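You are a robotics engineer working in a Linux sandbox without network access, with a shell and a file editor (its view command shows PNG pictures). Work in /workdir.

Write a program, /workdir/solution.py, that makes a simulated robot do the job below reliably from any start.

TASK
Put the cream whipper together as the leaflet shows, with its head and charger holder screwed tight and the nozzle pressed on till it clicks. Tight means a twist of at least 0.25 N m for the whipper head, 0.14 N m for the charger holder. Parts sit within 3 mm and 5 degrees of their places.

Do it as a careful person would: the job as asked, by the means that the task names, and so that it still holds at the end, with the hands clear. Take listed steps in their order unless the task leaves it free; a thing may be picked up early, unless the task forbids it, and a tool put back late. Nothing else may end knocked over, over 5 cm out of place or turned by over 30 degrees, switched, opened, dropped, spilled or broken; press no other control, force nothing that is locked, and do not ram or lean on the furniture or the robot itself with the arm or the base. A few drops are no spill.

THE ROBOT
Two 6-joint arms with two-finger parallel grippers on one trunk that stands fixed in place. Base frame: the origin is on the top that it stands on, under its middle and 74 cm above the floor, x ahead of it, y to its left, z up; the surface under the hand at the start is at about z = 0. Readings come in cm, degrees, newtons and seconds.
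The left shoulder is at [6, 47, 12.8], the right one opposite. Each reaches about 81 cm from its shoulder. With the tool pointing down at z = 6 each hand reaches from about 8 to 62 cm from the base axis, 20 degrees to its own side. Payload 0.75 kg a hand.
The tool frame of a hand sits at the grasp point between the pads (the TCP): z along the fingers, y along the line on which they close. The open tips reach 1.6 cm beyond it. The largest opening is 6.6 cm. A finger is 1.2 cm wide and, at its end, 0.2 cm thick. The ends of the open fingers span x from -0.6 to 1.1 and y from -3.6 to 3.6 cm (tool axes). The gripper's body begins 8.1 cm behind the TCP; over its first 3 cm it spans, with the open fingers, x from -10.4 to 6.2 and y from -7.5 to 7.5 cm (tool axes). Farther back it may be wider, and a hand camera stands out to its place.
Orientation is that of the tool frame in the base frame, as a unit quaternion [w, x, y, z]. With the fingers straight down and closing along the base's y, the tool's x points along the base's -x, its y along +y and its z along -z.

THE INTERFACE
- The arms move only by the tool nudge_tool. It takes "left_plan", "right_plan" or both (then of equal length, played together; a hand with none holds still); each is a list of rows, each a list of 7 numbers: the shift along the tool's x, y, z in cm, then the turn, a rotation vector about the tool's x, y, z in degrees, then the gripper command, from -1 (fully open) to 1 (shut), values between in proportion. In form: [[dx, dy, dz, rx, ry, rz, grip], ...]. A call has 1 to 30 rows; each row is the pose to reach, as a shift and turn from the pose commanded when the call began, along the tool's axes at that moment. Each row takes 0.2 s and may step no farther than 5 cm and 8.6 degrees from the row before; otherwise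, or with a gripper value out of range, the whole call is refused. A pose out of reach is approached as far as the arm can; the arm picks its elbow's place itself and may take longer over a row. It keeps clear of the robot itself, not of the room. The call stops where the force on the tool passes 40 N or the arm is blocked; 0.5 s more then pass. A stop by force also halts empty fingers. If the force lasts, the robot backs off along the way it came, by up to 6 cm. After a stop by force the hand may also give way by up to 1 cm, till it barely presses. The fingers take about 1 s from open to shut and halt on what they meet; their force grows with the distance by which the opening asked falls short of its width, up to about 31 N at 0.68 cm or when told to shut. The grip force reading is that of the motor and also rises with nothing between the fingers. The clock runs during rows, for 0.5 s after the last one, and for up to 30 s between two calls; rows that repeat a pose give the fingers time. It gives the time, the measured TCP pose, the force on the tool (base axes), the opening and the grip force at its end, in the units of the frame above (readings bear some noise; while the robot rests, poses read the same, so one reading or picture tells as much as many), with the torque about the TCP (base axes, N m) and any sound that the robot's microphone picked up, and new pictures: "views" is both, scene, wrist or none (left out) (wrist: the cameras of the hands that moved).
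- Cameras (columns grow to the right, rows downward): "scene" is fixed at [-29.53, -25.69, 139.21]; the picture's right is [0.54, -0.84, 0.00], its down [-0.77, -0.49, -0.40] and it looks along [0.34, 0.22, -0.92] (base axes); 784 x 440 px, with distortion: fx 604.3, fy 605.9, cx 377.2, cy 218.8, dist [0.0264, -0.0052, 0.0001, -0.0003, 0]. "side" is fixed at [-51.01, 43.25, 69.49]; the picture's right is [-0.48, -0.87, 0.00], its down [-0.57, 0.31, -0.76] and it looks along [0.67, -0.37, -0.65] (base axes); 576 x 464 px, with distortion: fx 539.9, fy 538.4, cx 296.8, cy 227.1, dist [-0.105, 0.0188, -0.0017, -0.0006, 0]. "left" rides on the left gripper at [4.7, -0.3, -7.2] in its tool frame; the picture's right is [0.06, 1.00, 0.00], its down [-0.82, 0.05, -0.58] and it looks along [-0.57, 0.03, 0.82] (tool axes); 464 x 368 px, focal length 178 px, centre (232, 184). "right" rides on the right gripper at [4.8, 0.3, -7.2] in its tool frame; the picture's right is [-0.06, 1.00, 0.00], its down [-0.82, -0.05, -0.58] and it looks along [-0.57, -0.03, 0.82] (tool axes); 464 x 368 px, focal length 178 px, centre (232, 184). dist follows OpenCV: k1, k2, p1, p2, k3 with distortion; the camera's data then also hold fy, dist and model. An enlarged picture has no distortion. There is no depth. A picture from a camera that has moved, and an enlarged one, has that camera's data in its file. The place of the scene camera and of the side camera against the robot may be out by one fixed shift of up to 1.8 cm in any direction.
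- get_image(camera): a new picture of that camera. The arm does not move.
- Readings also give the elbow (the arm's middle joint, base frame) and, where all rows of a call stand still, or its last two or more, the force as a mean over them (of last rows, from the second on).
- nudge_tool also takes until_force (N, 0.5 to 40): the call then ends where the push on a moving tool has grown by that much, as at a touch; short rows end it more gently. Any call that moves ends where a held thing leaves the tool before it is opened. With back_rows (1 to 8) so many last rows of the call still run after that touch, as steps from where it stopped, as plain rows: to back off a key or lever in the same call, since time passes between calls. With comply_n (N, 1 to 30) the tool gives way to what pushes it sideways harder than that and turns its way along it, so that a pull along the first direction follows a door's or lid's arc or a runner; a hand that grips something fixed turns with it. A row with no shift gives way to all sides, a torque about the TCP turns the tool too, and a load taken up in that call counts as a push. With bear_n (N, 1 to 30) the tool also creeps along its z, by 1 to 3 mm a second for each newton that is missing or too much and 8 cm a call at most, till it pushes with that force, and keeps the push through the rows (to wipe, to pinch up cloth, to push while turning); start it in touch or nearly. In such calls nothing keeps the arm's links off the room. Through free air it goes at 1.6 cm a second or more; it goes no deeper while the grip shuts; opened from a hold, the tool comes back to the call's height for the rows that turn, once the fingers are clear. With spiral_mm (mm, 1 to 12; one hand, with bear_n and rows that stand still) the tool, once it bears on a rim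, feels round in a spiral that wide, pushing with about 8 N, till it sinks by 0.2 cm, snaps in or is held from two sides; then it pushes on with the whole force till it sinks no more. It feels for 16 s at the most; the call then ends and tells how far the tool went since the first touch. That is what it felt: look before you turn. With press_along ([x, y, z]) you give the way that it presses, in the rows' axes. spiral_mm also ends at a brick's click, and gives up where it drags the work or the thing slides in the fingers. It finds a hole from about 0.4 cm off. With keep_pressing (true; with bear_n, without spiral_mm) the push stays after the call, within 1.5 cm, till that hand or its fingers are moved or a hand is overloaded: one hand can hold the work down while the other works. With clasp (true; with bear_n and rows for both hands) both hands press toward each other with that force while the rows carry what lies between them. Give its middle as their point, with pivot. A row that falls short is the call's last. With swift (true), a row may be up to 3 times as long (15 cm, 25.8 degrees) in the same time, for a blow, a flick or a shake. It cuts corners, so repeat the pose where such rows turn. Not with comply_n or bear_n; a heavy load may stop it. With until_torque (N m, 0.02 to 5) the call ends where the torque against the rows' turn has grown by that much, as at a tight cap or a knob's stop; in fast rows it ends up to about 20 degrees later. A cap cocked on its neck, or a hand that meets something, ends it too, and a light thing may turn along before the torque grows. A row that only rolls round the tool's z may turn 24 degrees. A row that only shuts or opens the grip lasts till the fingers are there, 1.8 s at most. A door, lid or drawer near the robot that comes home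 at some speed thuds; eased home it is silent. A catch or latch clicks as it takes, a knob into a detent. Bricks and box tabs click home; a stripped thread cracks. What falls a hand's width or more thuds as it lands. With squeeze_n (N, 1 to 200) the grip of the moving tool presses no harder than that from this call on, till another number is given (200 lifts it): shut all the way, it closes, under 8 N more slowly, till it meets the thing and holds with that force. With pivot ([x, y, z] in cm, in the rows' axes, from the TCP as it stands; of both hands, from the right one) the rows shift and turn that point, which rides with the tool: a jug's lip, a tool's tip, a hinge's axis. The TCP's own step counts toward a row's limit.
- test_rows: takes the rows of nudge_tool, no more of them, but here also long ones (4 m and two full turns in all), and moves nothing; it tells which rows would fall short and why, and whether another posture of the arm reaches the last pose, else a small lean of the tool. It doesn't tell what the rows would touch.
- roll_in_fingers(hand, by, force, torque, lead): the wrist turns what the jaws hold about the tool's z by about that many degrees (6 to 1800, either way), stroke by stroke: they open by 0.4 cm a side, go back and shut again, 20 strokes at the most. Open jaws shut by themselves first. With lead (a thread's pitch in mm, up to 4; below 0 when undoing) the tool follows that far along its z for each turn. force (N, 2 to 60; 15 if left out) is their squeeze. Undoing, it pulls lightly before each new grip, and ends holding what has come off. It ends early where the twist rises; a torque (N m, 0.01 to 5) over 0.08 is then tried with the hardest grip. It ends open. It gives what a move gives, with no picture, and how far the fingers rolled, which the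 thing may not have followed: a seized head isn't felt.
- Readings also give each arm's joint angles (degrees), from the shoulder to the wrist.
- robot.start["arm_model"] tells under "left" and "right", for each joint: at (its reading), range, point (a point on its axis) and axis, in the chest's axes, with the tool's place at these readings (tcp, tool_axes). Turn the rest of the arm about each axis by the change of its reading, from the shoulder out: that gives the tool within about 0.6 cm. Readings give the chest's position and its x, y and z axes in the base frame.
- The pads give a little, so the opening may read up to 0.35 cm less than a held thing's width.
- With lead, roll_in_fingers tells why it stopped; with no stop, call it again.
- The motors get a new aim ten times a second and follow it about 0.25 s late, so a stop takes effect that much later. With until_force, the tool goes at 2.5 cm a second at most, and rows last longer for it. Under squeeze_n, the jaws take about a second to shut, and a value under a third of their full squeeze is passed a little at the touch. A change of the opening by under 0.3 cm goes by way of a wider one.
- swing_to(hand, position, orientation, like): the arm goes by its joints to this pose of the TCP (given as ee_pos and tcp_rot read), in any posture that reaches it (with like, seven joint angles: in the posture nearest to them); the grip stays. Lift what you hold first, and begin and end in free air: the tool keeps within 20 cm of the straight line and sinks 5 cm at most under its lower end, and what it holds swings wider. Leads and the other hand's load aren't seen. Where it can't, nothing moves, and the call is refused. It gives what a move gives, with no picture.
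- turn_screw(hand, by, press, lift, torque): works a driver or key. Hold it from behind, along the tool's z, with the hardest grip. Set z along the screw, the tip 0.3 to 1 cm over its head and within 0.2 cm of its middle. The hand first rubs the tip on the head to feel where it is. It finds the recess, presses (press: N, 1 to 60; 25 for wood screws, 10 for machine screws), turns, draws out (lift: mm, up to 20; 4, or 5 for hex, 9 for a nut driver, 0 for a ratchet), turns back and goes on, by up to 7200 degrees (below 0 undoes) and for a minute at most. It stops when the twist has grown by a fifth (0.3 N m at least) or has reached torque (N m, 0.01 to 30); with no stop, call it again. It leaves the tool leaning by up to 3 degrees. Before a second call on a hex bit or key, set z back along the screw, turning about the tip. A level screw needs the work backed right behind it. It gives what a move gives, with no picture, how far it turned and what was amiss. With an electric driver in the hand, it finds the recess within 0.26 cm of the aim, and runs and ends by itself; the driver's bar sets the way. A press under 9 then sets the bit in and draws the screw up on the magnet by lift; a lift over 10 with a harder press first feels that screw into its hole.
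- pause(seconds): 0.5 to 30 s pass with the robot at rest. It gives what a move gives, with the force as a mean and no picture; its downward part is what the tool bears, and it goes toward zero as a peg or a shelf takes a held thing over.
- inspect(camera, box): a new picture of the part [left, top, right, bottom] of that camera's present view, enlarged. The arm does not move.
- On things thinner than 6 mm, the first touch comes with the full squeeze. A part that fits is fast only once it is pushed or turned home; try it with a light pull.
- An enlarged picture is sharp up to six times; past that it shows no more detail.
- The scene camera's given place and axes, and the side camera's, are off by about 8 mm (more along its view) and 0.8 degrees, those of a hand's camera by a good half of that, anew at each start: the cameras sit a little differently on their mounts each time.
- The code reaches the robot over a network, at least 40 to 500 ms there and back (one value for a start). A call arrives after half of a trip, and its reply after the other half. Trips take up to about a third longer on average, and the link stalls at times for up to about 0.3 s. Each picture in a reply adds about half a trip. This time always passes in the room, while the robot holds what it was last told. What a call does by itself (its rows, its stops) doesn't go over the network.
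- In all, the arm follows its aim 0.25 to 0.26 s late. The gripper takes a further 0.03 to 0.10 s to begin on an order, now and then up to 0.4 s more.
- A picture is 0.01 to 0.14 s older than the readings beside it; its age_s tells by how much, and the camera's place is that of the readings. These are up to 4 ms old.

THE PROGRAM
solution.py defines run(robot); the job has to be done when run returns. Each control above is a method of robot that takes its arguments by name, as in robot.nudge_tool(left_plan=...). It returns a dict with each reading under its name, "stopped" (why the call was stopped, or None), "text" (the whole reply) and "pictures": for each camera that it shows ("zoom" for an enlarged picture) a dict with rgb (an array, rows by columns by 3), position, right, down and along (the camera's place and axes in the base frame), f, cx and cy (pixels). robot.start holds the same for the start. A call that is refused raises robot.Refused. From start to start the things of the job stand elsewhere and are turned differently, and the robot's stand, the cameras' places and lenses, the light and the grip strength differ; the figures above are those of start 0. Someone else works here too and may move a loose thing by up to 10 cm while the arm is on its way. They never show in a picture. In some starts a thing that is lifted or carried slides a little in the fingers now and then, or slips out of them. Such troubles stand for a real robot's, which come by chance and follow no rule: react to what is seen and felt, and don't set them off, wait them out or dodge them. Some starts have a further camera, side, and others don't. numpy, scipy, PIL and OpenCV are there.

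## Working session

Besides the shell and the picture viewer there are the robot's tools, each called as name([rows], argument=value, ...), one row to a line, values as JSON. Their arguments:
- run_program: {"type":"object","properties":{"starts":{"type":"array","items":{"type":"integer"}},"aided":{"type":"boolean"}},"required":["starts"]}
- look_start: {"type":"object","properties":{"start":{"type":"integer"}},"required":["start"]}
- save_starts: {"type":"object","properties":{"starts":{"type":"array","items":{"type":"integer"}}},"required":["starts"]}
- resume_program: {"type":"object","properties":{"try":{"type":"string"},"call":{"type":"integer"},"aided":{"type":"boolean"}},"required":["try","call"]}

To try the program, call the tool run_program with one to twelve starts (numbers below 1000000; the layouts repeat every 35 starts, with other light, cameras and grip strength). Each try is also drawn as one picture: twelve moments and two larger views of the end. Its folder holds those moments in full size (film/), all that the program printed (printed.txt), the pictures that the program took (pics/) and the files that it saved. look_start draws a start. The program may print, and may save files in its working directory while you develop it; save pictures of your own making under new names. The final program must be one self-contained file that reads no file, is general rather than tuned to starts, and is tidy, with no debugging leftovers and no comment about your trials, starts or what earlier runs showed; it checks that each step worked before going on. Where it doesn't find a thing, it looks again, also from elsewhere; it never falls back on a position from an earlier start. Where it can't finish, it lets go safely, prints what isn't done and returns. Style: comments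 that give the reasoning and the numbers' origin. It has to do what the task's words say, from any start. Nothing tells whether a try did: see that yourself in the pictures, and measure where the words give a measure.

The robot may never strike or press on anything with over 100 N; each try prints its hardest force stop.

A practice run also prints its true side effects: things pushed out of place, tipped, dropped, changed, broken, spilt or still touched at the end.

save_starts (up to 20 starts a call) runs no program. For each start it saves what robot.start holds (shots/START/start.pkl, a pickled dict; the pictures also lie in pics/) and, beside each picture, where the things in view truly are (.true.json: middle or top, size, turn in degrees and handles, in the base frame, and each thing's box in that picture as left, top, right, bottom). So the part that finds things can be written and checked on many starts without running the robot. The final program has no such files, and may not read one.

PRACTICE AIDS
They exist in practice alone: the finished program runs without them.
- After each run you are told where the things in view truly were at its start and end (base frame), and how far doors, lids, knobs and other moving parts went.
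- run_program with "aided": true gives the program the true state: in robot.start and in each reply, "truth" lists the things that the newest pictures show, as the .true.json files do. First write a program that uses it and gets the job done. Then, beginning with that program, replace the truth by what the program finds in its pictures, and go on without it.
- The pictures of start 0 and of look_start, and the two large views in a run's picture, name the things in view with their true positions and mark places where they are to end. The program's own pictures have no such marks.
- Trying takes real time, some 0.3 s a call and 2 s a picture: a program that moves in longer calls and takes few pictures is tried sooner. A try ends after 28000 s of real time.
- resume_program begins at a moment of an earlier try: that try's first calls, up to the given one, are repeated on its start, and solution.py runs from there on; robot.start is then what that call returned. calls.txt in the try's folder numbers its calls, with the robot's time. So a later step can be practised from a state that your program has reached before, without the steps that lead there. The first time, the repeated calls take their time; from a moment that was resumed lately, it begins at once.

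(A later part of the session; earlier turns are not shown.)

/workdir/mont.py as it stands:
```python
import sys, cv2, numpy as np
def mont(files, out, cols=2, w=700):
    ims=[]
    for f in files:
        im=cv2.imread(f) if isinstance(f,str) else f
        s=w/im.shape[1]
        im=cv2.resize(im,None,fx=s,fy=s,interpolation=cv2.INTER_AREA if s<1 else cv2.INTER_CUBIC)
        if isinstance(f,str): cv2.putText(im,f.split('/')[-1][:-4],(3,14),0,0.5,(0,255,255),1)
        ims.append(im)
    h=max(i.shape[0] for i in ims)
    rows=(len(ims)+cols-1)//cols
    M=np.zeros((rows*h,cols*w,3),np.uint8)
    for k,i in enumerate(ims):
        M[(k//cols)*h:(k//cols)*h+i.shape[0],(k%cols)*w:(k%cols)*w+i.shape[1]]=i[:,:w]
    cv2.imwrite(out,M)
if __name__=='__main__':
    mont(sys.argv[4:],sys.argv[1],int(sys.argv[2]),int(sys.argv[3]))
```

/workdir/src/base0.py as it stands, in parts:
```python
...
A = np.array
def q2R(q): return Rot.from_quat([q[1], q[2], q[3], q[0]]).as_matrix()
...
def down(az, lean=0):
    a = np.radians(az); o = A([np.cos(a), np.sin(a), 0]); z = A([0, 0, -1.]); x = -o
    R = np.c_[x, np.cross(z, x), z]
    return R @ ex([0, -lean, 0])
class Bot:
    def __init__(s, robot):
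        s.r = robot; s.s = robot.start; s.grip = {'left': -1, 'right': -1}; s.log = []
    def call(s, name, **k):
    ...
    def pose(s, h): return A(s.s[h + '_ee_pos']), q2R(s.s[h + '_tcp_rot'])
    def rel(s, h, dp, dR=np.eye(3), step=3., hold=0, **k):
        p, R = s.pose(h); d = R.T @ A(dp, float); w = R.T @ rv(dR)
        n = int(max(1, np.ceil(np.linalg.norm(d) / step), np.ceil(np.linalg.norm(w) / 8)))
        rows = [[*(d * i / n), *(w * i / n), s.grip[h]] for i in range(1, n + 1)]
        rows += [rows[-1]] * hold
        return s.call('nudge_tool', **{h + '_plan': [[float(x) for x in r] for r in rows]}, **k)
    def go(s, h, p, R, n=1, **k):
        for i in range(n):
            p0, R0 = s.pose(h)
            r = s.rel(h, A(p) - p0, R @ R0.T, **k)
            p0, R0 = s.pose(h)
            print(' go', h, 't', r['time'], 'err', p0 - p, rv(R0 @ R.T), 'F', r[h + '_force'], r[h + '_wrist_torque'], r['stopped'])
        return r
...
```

```bash
cd /workdir; ls runs/*15; cat runs/*15/printed.txt
```

```text
calls.txt
film
film.png
log.pkl
pics
printed.txt
solution.py
 go left t 2.1 err [ 0.24 -0.12  0.11] [0.26 0.01 0.31] F [4.0, -4.5, 4.5] [0.19, 0.09, 0.01] None
 go left t 3.0 err [-0.04  0.12 -0.02] [ 0.05  0.1  -0.05] F [3.6, -3.6, 4.5] [0.3, 0.11, 0.0] None
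 go left t 3.9 err [-0.08  0.02 -0.01] [-0.1   0.05 -0.05] F [3.2, -3.4, 3.7] [0.22, 0.11, 0.01] None
time: 3.9
left_ee_pos: [19.92, 30.02, 24.99]
left_tcp_rot: [0.0, 0.423, 0.906, -0.001]
left_force: [3.2, -3.4, 3.7]
left_wrist_torque: [0.22, 0.11, 0.01]
left_gripper_width: 6.61
left_finger_force: 0.0
left_joint angles: [50.6, -26.3, 0.0, 111.3, 0.1, 95.0, 0.5]
left_elbow: [0.91, 52.99, 42.55]
right_ee_pos: [30.07, -47.0, 32.52]
right_tcp_rot: [-0.006, 0.001, 1.0, -0.001]
right_force: [-1.1, -0.5, -1.3]
right_wrist_torque: [0.03, -0.15, 0.02]
right_gripper_width: 6.61
right_finger_force: 0.0
right_joint angles: [0.1, -19.1, 0.0, 90.8, -0.1, 109.0, 0.1]
right_elbow: [1.72, -47.13, 42.91]
left joints allow a turn about the tool's z of: [170.0, -170.0]
chest position: [0.01, 0.0, 12.81]
chest axes: [[1.0, 0.0, 0.0], [0.0, 1.0, 0.0], [0.0, 0.0, 1.0]]
 go left t 6.9 err [-0.07  0.23  0.16] [-0.15 -0.06 -0.05] F [0.2, 1.7, 2.2] [0.18, 0.19, 0.0] None
 go left t 7.8 err [-0.01  0.   -0.08] [-0.15 -0.06 -0.05] F [-0.1, 0.6, 2.1] [0.18, 0.16, 0.01] None
 go left t 8.8 err [ 0.07 -0.03 -0.22] [ 0.16 -0.2   0.1 ] F [-1.0, 3.6, -1.2] [-0.23, 0.03, 0.01] None
[0.1, 0, 0] [ 0.   -0.01  0.01] [0. 0. 0.] [-0.2, 3.7, -2.1] [70.4, -17.1, 0.0, 113.7, -0.3, 83.6, 20.5]
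[0.1, 0, 0] [0.   0.   0.01] [0. 0. 0.] [-1.6, 2.4, -2.6] [70.4, -17.1, 0.0, 113.7, -0.3, 83.6, 20.4]
[0.1, 0, 0] [0.09 0.02 0.  ] [0. 0. 0.] [-1.4, 2.8, -3.0] [70.3, -17.1, 0.0, 113.7, -0.3, 83.6, 20.2]
[0.1, 0, 0] [ 0.18  0.04 -0.01] [0.05 0.1  0.  ] [-2.4, 4.7, -3.0] [69.9, -17.0, 0.0, 113.7, -0.3, 83.6, 19.8]
[-0.1, 0, 0] [ 0.01 -0.01 -0.03] [0. 0. 0.] [0.4, 3.8, -2.3] [69.9, -17.0, 0.0, 113.7, -0.3, 83.6, 19.8]
[-0.1, 0, 0] [-0.03 -0.02  0.01] [ 0.1  -0.05  0.  ] [-0.4, 1.2, -0.8] [70.0, -17.0, 0.0, 113.6, -0.3, 83.6, 19.9]
[-0.1, 0, 0] [-0.13 -0.04 -0.02] [0. 0. 0.] [-0.5, 0.1, -1.0] [70.2, -17.0, 0.0, 113.6, -0.3, 83.6, 20.2]
[-0.1, 0, 0] [-0.02 -0.01  0.  ] [0. 0. 0.] [0.8, 0.4, -1.6] [70.2, -17.0, 0.0, 113.6, -0.3, 83.6, 20.2]
[-0.1, 0, 0] [-0.11 -0.03  0.03] [-0.1   0.05  0.15] [0.7, -0.3, -0.7] [70.5, -17.0, 0.0, 113.6, -0.3, 83.6, 20.6]
[0, 0.2, 0] [-0.03  0.    0.  ] [ 0.1  -0.05 -0.15] [1.4, -5.8, 1.6] [70.5, -17.0, 0.0, 113.7, -0.3, 83.6, 20.6]
[0, 0.2, 0] [-0.04  0.17 -0.05] [0.15 0.06 0.  ] [3.8, -7.8, 2.3] [70.5, -17.2, 0.0, 113.9, -0.4, 83.7, 20.6]
[0, 0.2, 0] [-0.04  0.12 -0.04] [0. 0. 0.] [2.3, -8.0, 1.9] [70.5, -17.5, 0.0, 114.2, -0.4, 83.7, 20.5]
[0, -0.2, 0] [ 0.    0.02 -0.01] [0.05 0.1  0.1 ] [0.8, -2.6, -1.3] [70.5, -17.5, 0.0, 114.3, -0.4, 83.7, 20.5]
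[0, -0.2, 0] [-0.01  0.01  0.01] [0. 0. 0.] [-0.8, 1.4, -2.8] [70.5, -17.5, 0.0, 114.3, -0.4, 83.7, 20.5]
[0, -0.2, 0] [-0.01 -0.03 -0.06] [-0.   -0.    0.05] [-1.5, 4.2, -2.9] [70.6, -17.3, 0.0, 114.2, -0.4, 83.7, 20.6]
[0, 0, 0.2] [ 0.02 -0.08  0.17] [ 0.    0.   -0.05] [-1.6, 5.8, -5.4] [70.6, -17.3, 0.0, 113.9, -0.4, 83.9, 20.6]
[0, 0, 0.2] [0.   0.01 0.12] [0. 0. 0.] [-1.1, 5.7, -5.0] [70.6, -17.3, 0.0, 113.6, -0.4, 84.2, 20.6]
[0, 0, 0.2] [ 0.   -0.01  0.22] [0. 0. 0.] [-1.3, 5.1, -5.2] [70.6, -17.3, 0.0, 113.2, -0.4, 84.7, 20.6]
[0, 0, 0.2] [0.02 0.   0.16] [ 0.1  -0.05 -0.1 ] [-2.0, 5.5, -4.3] [70.6, -17.3, 0.0, 113.0, -0.4, 84.9, 20.6]
[0, 0, -0.2] [-0.05 -0.02  0.04] [0. 0. 0.] [-0.4, 2.6, -0.1] [70.7, -17.3, 0.0, 112.9, -0.4, 85.0, 20.7]
[0, 0, -0.2] [ 0.03 -0.15 -0.01] [-0.41 -0.06 -0.  ] [-0.7, 1.5, 2.0] [70.7, -17.3, 0.0, 112.9, -0.4, 84.6, 20.7]
[0, 0, -0.2] [ 0.03 -0.05 -0.11] [-0.2  -0.16 -0.  ] [1.0, -2.2, 4.6] [70.7, -17.3, 0.0, 113.1, -0.4, 84.2, 20.7]
[0, 0, -0.2] [-0.01 -0.03 -0.08] [0. 0. 0.] [0.4, -0.2, 4.8] [70.7, -17.3, 0.0, 113.2, -0.4, 84.0, 20.7]
 go left t 34.1 err [-0.05 -0.03 -0.15] [ 0.18  0.19 -0.12] F [-0.1, -0.9, 3.9] [0.26, 0.0, -0.01] None
 go left t 35.0 err [-0.01 -0.01 -0.17] [ 0.32  0.12 -0.27] F [-0.3, -2.1, 1.5] [-0.01, 0.1, -0.01] None
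 go left t 39.3 err [ 0.05  0.   -0.2 ] [0.15 0.06 0.71] F [1.7, -3.9, -0.2] [-0.2, -0.09, 0.02] None
 go left t 40.2 err [ 0.03  0.05 -0.16] [ 0.41  0.06 -0.16] F [1.5, -3.0, -2.3] [-0.22, -0.09, -0.02] None
{'stopped': None, 'text': 'left hand would fall short: row 1 (row 1: joint 5 at its end (1 is at the shoulder); short by 19.1 cm and 0.0 degrees; no clear posture reaches the last pose from here)', 'left hand would fall short': 'row 1 (row 1: joint 5 at its end (1 is at the shoulder); short by 19.1 cm and 0.0 degrees; no clear posture reaches the last pose from here)', 'truth': [{'name': 'whipper bottle', 'centre': [20.2, 11.9, 6.7], 'size': [6.2, 6.2, 13.4], 'yaw': -98.0, 'tilt': 0, 'foot_top_z': [0.0, 13.4]}, {'name': 'whipper gasket', 'centre': [9.6, 16.2, 0.6], 'size': [4.7, 4.7, 1.1], 'yaw': 137.0, 'tilt': 0, 'foot_top_z': [0.0, 1.1]}, {'name': 'gas charger', 'centre': [8.7, 6.1, 3.3], 'size': [1.8, 1.8, 6.5], 'yaw': -72.0, 'tilt': 0, 'foot_top_z': [0.0, 6.5]}, {'name': 'whipper head', 'centre': [18.3, -7.2, 2.2], 'size': [5.8, 7.1, 4.4], 'yaw': -66.0, 'tilt': 0, 'foot_top_z': [0.0, 4.4]}, {'name': 'charger holder', 'centre': [4.2, -10.0, 3.6], 'size': [2.9, 2.9, 7.2], 'yaw': -177.0, 'tilt': 0, 'foot_top_z': [0.0, 7.2]}, {'name': 'whipper nozzle', 'centre': [29.0, -2.1, 2.2], 'size': [1.8, 1.7, 4.4], 'yaw': 174.0, 'tilt': 0, 'foot_top_z': [0.0, 4.4]}, {'name': 'charger block', 'centre': [19.0, 30.0, 1.6], 'size': [6.0, 5.0, 3.2], 'yaw': -84.0, 'tilt': 0, 'foot_top_z': [0.0, 3.2]}, {'name': 'leaflet', 'centre': [46.6, 10.0, 13.3], 'size': [42.0, 19.3, 26.5], 'yaw': -91.0, 'tilt': 0, 'foot_top_z': [0.0, 26.5]}], 'pictures': {}}
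```

```bash
cd /workdir; P=runs/003_start15/pics; ls $P/*.png; python3 mont.py v/a.png 3 520 $(ls $P/*_left.png $P/*zoom.png | sort| tail -n +2);  python3 mont.py v/b.png 2 700 $(ls $P/*_side.png | tail -n +2)
```

```text
runs/003_start15/pics/000_left.png
runs/003_start15/pics/000_right.png
runs/003_start15/pics/000_scene.png
runs/003_start15/pics/000_side.png
runs/003_start15/pics/004_left.png
runs/003_start15/pics/004_scene.png
runs/003_start15/pics/005_zoom.png
runs/003_start15/pics/009_left.png
runs/003_start15/pics/009_scene.png
runs/003_start15/pics/039_left.png
runs/003_start15/pics/039_scene.png
runs/003_start15/pics/042_left.png
runs/003_start15/pics/042_scene.png
runs/003_start15/pics/043_left.png
runs/003_start15/pics/044_zoom.pngTraceback (most recent call last):
  File "/workdir/mont.py", line 17, in <module>
    mont(sys.argv[4:],sys.argv[1],int(sys.argv[2]),int(sys.argv[3]))
    ~~~~^^^^^^^^^^^^^^^^^^^^^^^^^^^^^^^^^^^^^^^^^^^^^^^^^^^^^^^^^^^^
  File "/workdir/mont.py", line 10, in mont
    h=max(i.shape[0] for i in ims)
ValueError: max() iterable argument is empty
```

View /workdir/v/a.png

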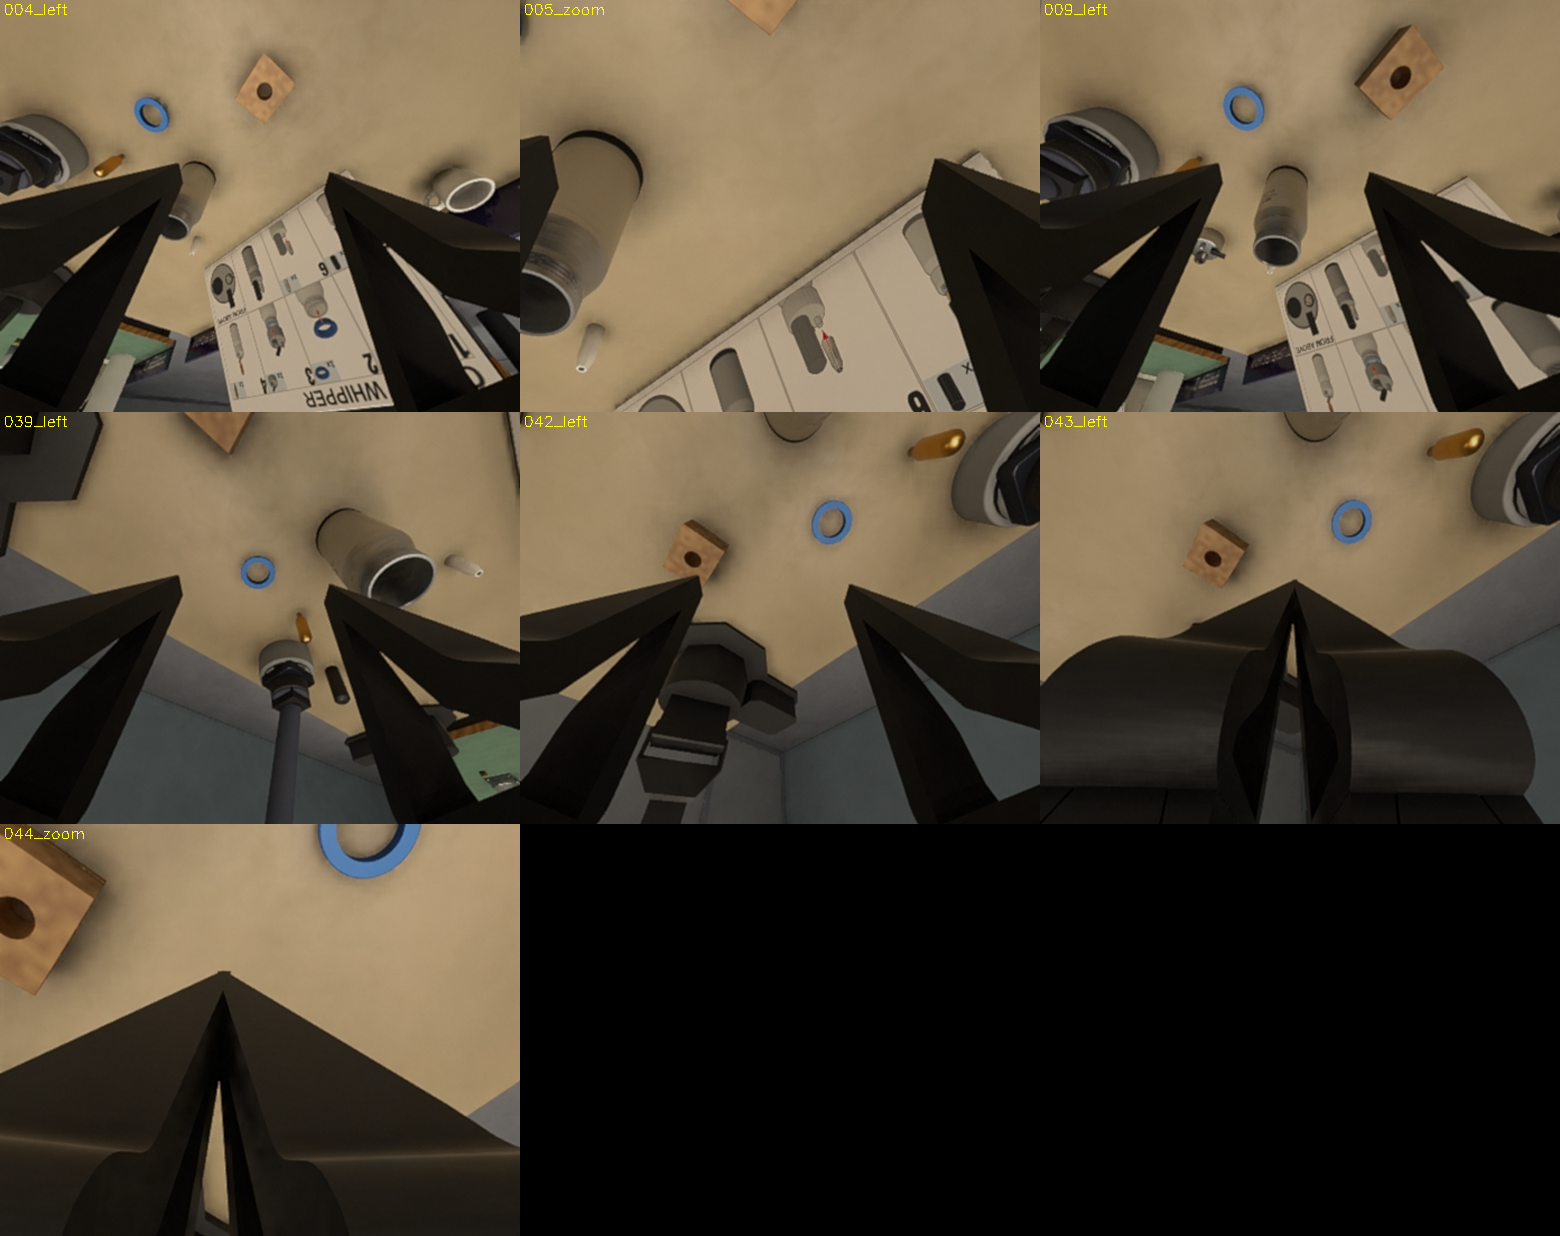

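View /workdir/v/b.png

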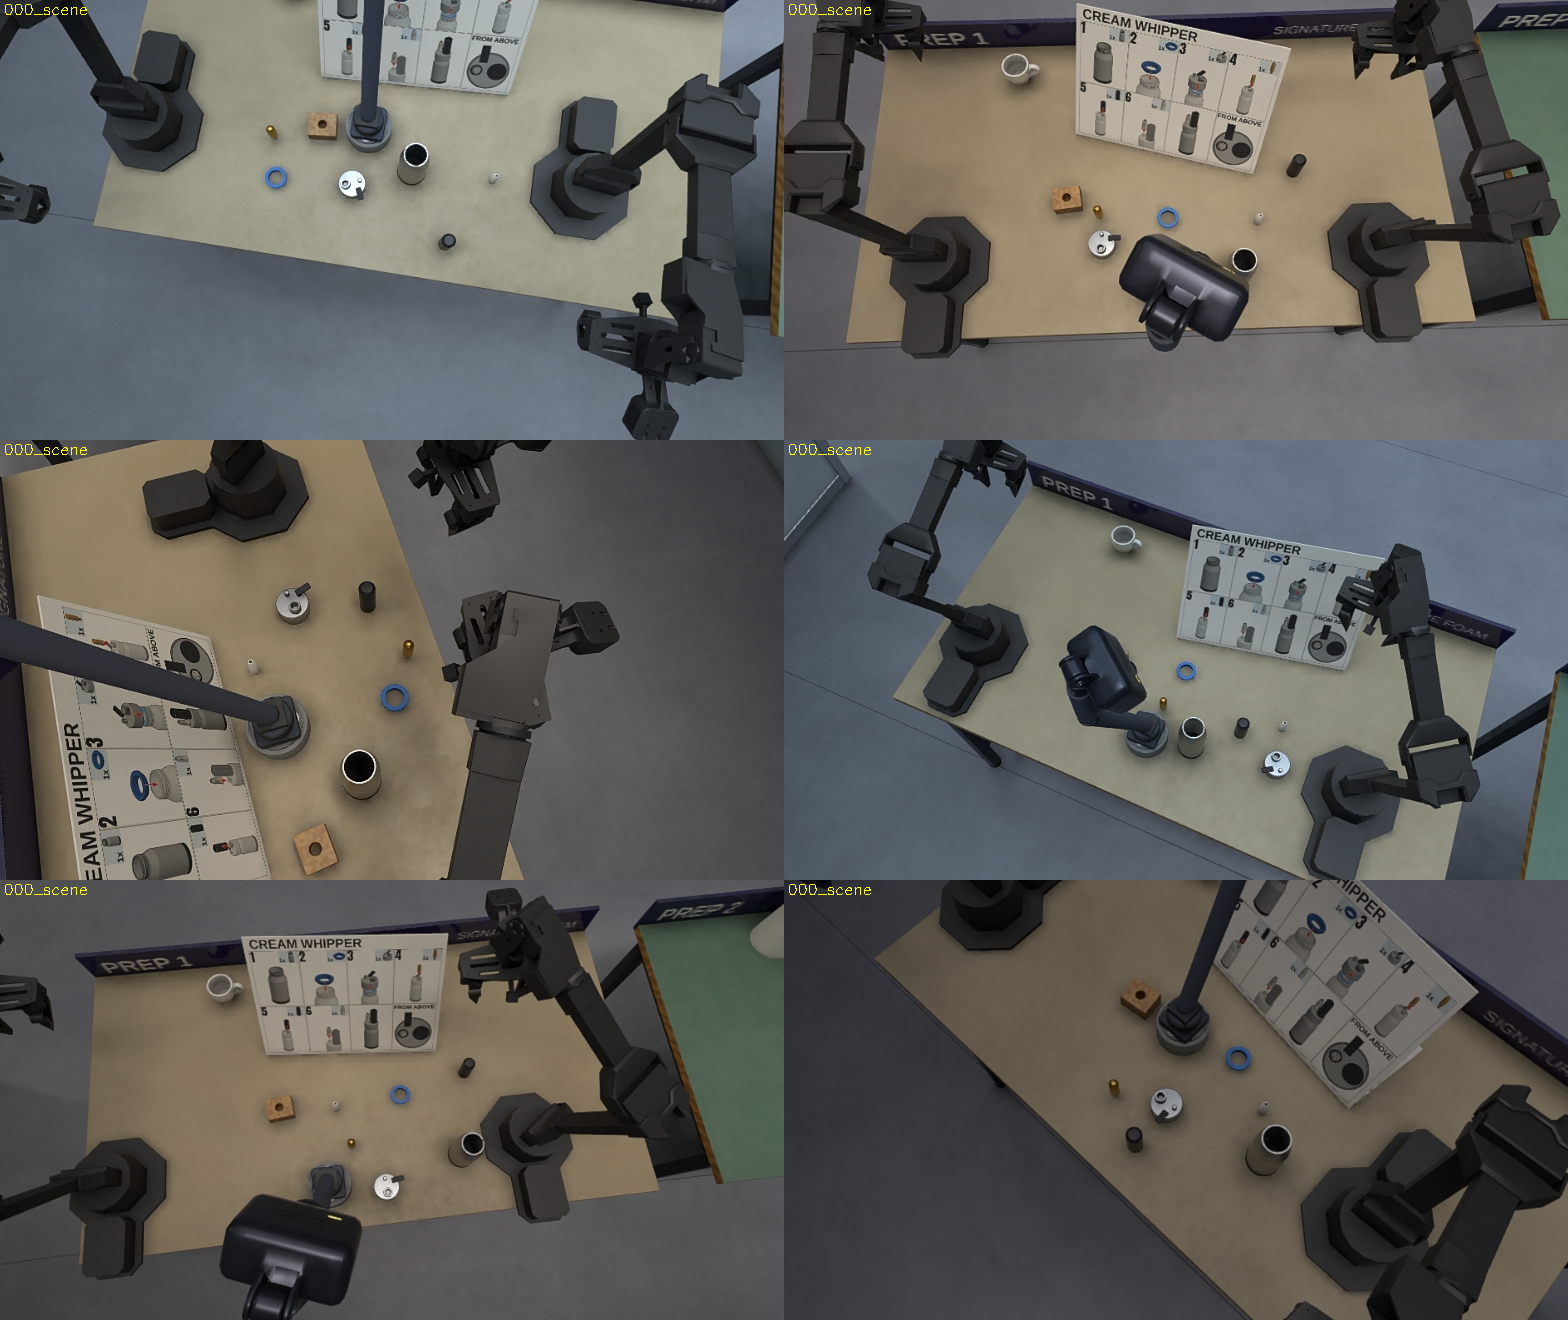

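```bash
cd /workdir; cat > dv.py <<'EOF'
import sys; sys.path.insert(0,'/workdir/src')
from base0 import *
def proj(pic,P):
    P=np.atleast_2d(P)-pic['position']; z=P@pic['along']
    return np.c_[pic['cx']+pic['f']*(P@pic['right'])/z, pic['cy']+pic.get('fy',pic['f'])*(P@pic['down'])/z]
def circ(c,r,z,n=60):
    a=np.linspace(0,2*np.pi,n); return np.c_[c[0]+r*np.cos(a),c[1]+r*np.sin(a),np.full(n,z)]
def overlay(pic,truth,S=2):
    im=cv2.resize(pic['rgb'][...,::-1],None,fx=S,fy=S,interpolation=cv2.INTER_CUBIC)
    for t in truth:
        if t['name'] in('leaflet','espresso cup'): continue
        r=min(t['size'][:2])/2
        for z in t['foot_top_z']:
            P=circ(t['centre'],r,z)
            if ((P-pic['position'])@pic['along']).min()<1: continue
            cv2.polylines(im,[np.int32(proj(pic,P)*S*16)],True,(0,255,0),1,cv2.LINE_AA,4)
    return im
EOF
python3 -c "
from dv import *
from mont import mont
L=pickle.load(open('runs/003_start15/log.pkl','rb'))
ims=[]
for tag,r in L:
    if 'left' in r['pictures'] and tag!='e':
        p=r['pictures']['left']; ims.append(overlay(p,r['truth']))
        R=q2R(r['left_tcp_rot']); print(tag,R.T@(p['position']-A(r['left_ee_pos'])), R.T@p['right'],R.T@p['along'],p['f'],r['truth'][0])
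mont(ims,'v/a.png',2,700)
print(L[1][1]['pictures']['zoom']['rgb'].shape,{k:v for k,v in L[1][1]['pictures']['zoom'].items() if k!='rgb'}, L[1][1].keys())
"
```

```text
a [ 4.7  -0.28 -7.08] [ 0.06  1.   -0.  ] [-0.57  0.04  0.82] 178.5 {'name': 'whipper bottle', 'centre': [20.2, 11.9, 6.7], 'size': [6.2, 6.2, 13.4], 'yaw': -98.0, 'tilt': 0, 'foot_top_z': [0.0, 13.4]}
b [ 4.69 -0.31 -7.1 ] [0.06 1.   0.  ] [-0.57  0.04  0.82] 178.5 {'name': 'whipper bottle', 'centre': [20.2, 11.9, 6.7], 'size': [6.2, 6.2, 13.4], 'yaw': -98.0, 'tilt': 0, 'foot_top_z': [0.0, 13.4]}
c [ 4.76 -0.21 -7.09] [ 0.06  1.   -0.  ] [-0.57  0.03  0.82] 178.5 {'name': 'whipper bottle', 'centre': [20.2, 11.9, 6.7], 'size': [6.2, 6.2, 13.4], 'yaw': -98.0, 'tilt': 0, 'foot_top_z': [0.0, 13.4]}
d [ 4.82 -0.27 -7.09] [ 0.06  1.   -0.  ] [-0.57  0.03  0.82] 178.5 {'name': 'whipper bottle', 'centre': [20.2, 11.9, 6.7], 'size': [6.2, 6.2, 13.4], 'yaw': -98.0, 'tilt': 0, 'foot_top_z': [0.0, 13.4]}
(368, 464, 3) {'position': array([16.63, 33.35, 32.04]), 'right': array([ 0.73,  0.69, -0.  ]), 'down': array([ 0.56, -0.59,  0.58]), 'along': array([ 0.4 , -0.42, -0.81]), 'f': 460.1, 'cx': 211.4, 'cy': 220.1, 'age_s': 0.037} dict_keys(['stopped', 'text', '2.58 times; it has an f, cx and cy of its own', 'truth', 'pictures'])
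```

View /workdir/v/a.png

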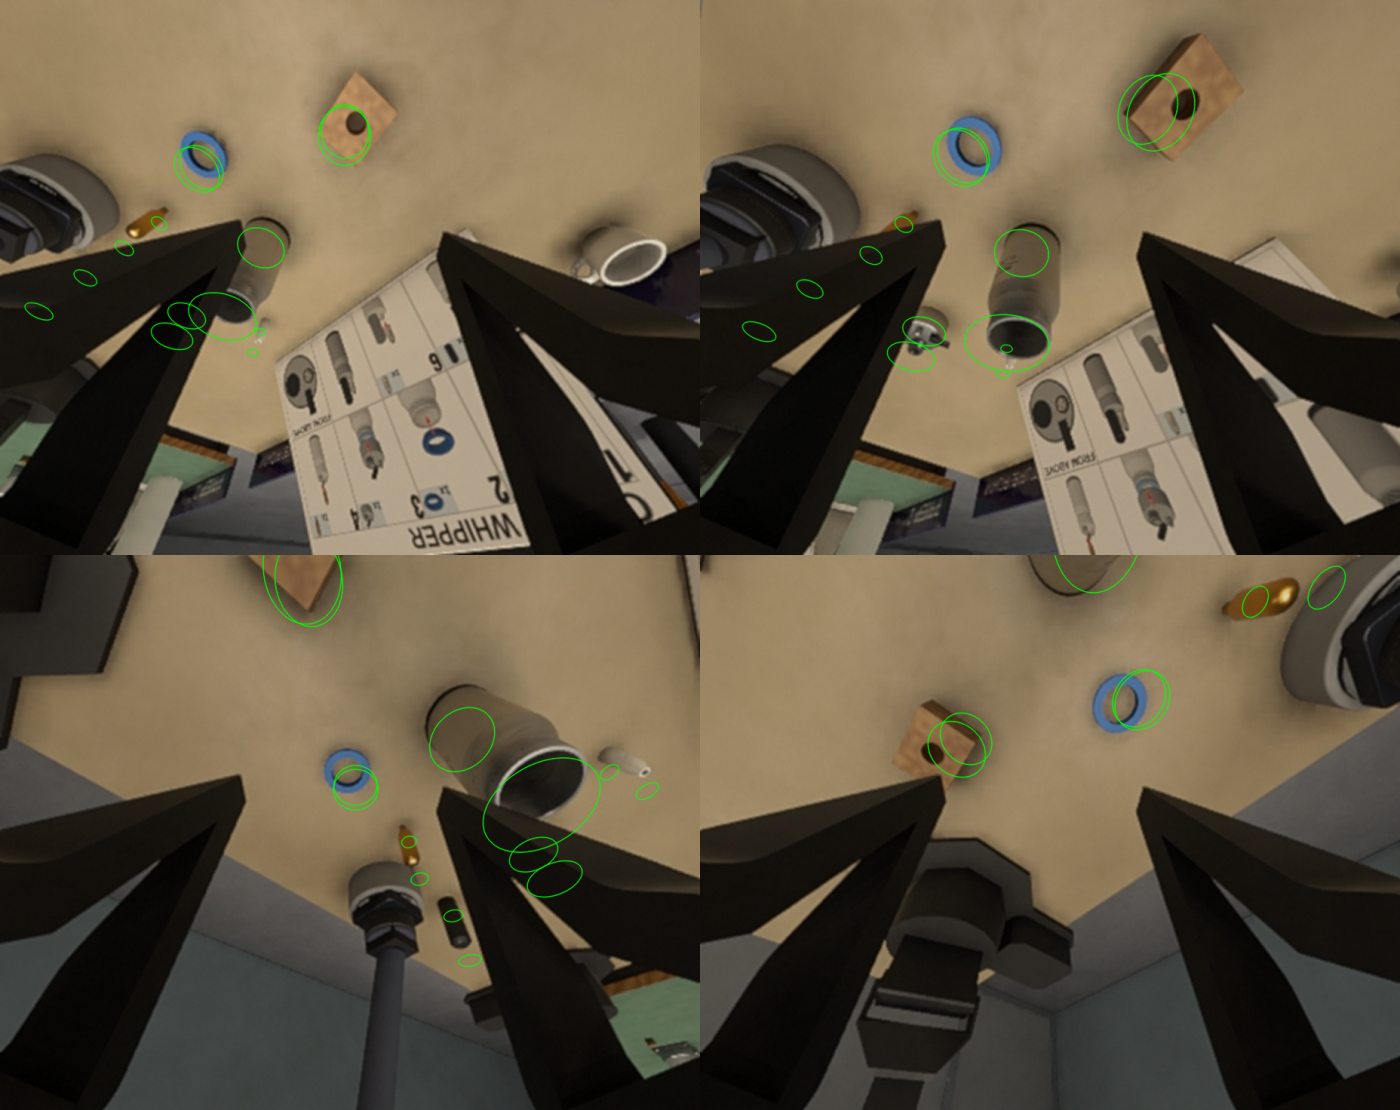

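```bash
cd /workdir
cat > src/e2.py <<'EOF'
def proj(pic,P):
    P=np.atleast_2d(P)-pic['position']; z=P@pic['along']
    x=(P@pic['right'])/z; y=(P@pic['down'])/z
    if 'dist' in pic:
        k=pic['dist']; r2=x*x+y*y; g=1+k[0]*r2+k[1]*r2*r2; x=x*g; y=y*g
    return np.c_[pic['cx']+pic['f']*x, pic['cy']+pic.get('fy',pic['f'])*y]
def zoom(robot,cam,pic,P,z):
    H,W=pic['rgb'].shape[:2]; u,v=proj(pic,P)[0]; w=W/z/2; h=H/z/2
    u=min(max(u,w),W-w); v=min(max(v,h),H-h)
    return robot.inspect(camera=cam,box=[float(u-w),float(v-h),float(u+w),float(v+h)])
def run(robot):
    b = Bot(robot); h='right'; L=[]
    T={t['name']:A(t['centre']) for t in robot.start['truth']}
    P=robot.start['pictures']; L.append(('start',robot.start))
    for n in T:
        if n in ('leaflet','espresso cup'): continue
        for cam in ('side','scene'):
            L.append((cam+' '+n, zoom(robot,cam,P[cam],T[n],6 if 'bottle' not in n else 5)))
    sh=A([6,-47.])
    def azi(p): return np.degrees(np.arctan2(p[1]-sh[1],p[0]-sh[0]))
    def shot(tag):
        r=b.rel(h,[0,0,0],views='wrist'); L.append((tag,r)); return r
    b.go(h,[22,-30,27],down(45))
    for p,yaws in (([18,-26,24],[0,60,120,-60]),([10,-22,22],[0,-60]),([16,-12,24],[0,70,140,-70,-140]),([18,-2,22],[0,90,150]),([22,-18,30],[0,60]),([6,-28,14],[0,-40])):
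        for y in yaws:
            b.go(h,p,down(azi(p)+y),n=1); shot('w')
            if p[0]==18 and p[1]==-26: L.append(('hand',zoom(robot,'side',P['side'],A(p)+[0,0,8],2.5)))
    for n,top in (('whipper head',4.4),('charger holder',7.2),('whipper bottle',13.4),('whipper gasket',1.1),('whipper nozzle',4.4),('gas charger',6.5)):
        c=T[n]; p0,R0=b.pose(h); b.go(h,[p0[0],p0[1],24],R0)
        az=azi(c)+{'charger holder':-90,'gas charger':-70,'whipper gasket':40,'whipper nozzle':50}.get(n,0)
        b.go(h,[c[0],c[1],24],down(az))
        for dz in (9,4):
            b.go(h,[c[0],c[1],top+dz],down(az)); r=shot('w '+n)
            L.append(('z '+n,zoom(robot,h,r['pictures'][h],[c[0],c[1],top*.7],3)))
    pickle.dump(L,open('log.pkl','wb'))
EOF
sed -i 's/^            print(. go/            if s.verbose: print(" go/; s/print(" go., h/print("go", h/' src/base0.py; sed -i 's/s.log = \[\]/s.log = []; s.verbose = False/' src/base0.py; grep -n verbose src/base0.py; cat src/base0.py src/e2.py > solution.py
```

```text
16:        s.r = robot; s.s = robot.start; s.grip = {'left': -1, 'right': -1}; s.log = []; s.verbose = False
33:            if s.verbose: print("go", h, 't', r['time'], 'err', p0 - p, rv(R0 @ R.T), 'F', r[h + '_force'], r[h + '_wrist_torque'], r['stopped'])
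```

run_program(starts=[6], aided=true)

```text
start 6: the program ran to its end; ended at 119 s after 101 calls; force stops 0; side effects: none; picture: runs/004_start6/film.png
truly, at the start (base frame, cm): whipper bottle middle [14.6, -20.1, 6.7], turned -94.0 degrees; whipper gasket middle [23.6, -13.4, 0.6], turned 18.0 degrees; gas charger middle [9.3, 6.2, 3.3], turned -153.0 degrees; whipper head middle [-2.4, -19.5, 2.2], turned 170.0 degrees; charger holder middle [4.7, -10.9, 3.6], turned -18.0 degrees; whipper nozzle middle [24.1, -1.0, 2.2], turned -99.0 degrees; espresso cup middle [51.0, 21.0, 2.8], turned -90.0 degrees
truly, at the end (base frame, cm): whipper bottle middle [14.6, -20.1, 6.7], turned -94.0 degrees; whipper gasket middle [23.6, -13.4, 0.6], turned 18.0 degrees; gas charger middle [9.3, 6.2, 3.3], turned -153.0 degrees; whipper head middle [-2.4, -19.5, 2.2], turned 170.0 degrees; charger holder middle [4.7, -10.9, 3.6], turned -18.0 degrees; whipper nozzle middle [24.1, -1.0, 2.2], turned -99.0 degrees; charger block middle [19.0, 10.0, 1.6], turned -84.0 degrees; leaflet middle [45.6, -13.0, 13.3], turned -87.0 degrees; espresso cup middle [51.0, 21.0, 2.8], turned -90.0 degrees
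```

```bash
cd /workdir; python3 -c "
from dv import *
from mont import mont
import glob
L=pickle.load(open(glob.glob('runs/*_start6/log.pkl')[-1],'rb'))
g=lambda f:[r['pictures']['zoom']['rgb'][...,::-1] for t,r in L if f(t)]
mont(g(lambda t:t=='hand'),'v/a.png',4,400)
mont(g(lambda t:t.startswith('z ')),'v/b.png',4,400)
"
```

```text
(no output)
```

View /workdir/v/a.png

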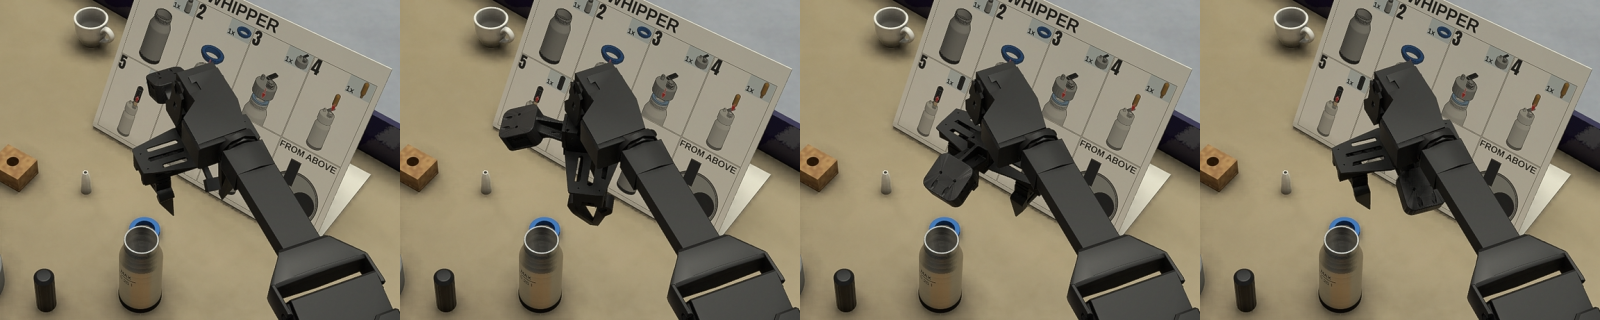

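View /workdir/v/b.png

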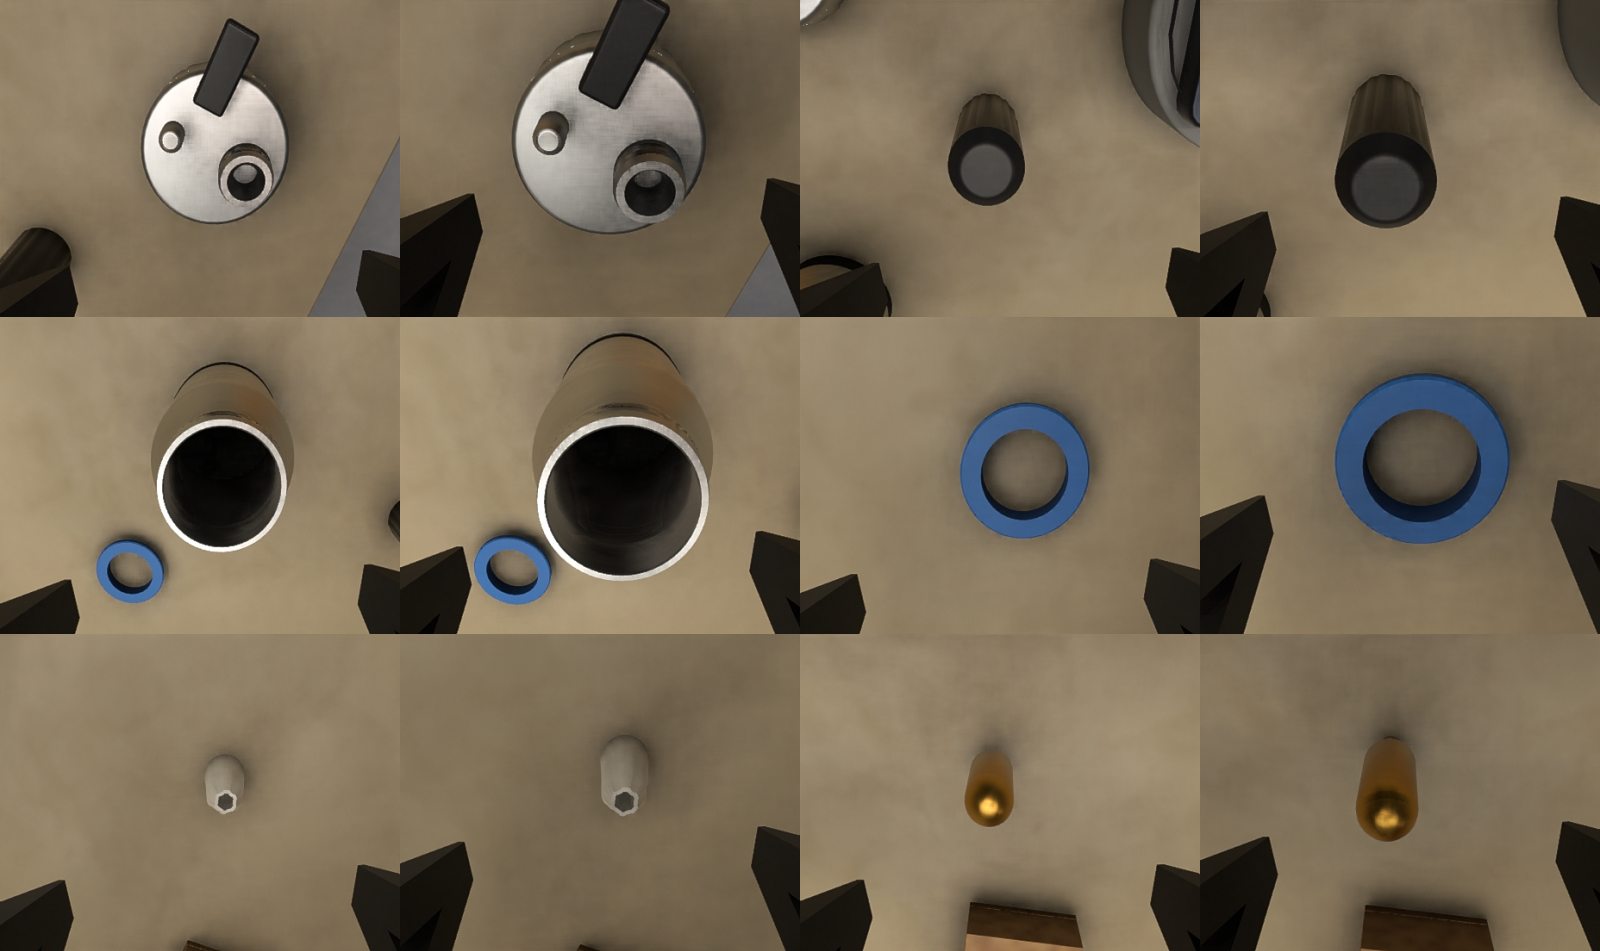

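```bash
cd /workdir; python3 -c "
from dv import *
from mont import mont
import glob
L=pickle.load(open('runs/004_start6/log.pkl','rb'))
ims=[]
for t,r in L:
    if t.startswith('side'):
        p=r['pictures']['zoom']; T={x['name']:x for x in r['truth']}[t[5:]]; c=A(T['centre']); d=c-p['position']
        el=np.degrees(np.arctan2(-d[2],np.hypot(*d[:2]))); print(t,p['f'],np.linalg.norm(d),el,p['rgb'].shape)
        # rectify on plane facing the camera through the part, vertical axis up; 
        e1=A([d[1],-d[0],0]);e1/=np.linalg.norm(e1); e2=np.cross(d,e1); e2/=np.linalg.norm(e2)
        S=40 if 'bottle' in t else 64
        u,v=np.meshgrid((np.arange(520)-260)/S,(np.arange(560)-280)/S)
        P=c+u[...,None]*e1+v[...,None]*e2
        q=proj(p,P.reshape(-1,3)).reshape(560,520,2).astype('f4')-.5
        ims.append(cv2.remap(p['rgb'][...,::-1],q[...,0],q[...,1],cv2.INTER_CUBIC))
mont([np.clip(i*1.4,0,255).astype('u1') for i in ims],'v/a.png',3,520)
"
```

```text
side whipper bottle 2808.4 137.33280088893548 55.148335054287685 (461, 576, 3)
side whipper gasket 3382.0 148.85460086943903 52.948499398404884 (461, 576, 3)
side gas charger 3374.5 149.40849440376542 50.992561481768824 (461, 576, 3)
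side whipper head 3315.0 134.81913884905214 60.37887771959477 (461, 576, 3)
side charger holder 3355.7 139.49940573350125 56.110148561888046 (461, 576, 3)
side whipper nozzle 3397.3 152.97189349681202 50.00975012764311 (461, 576, 3)
```

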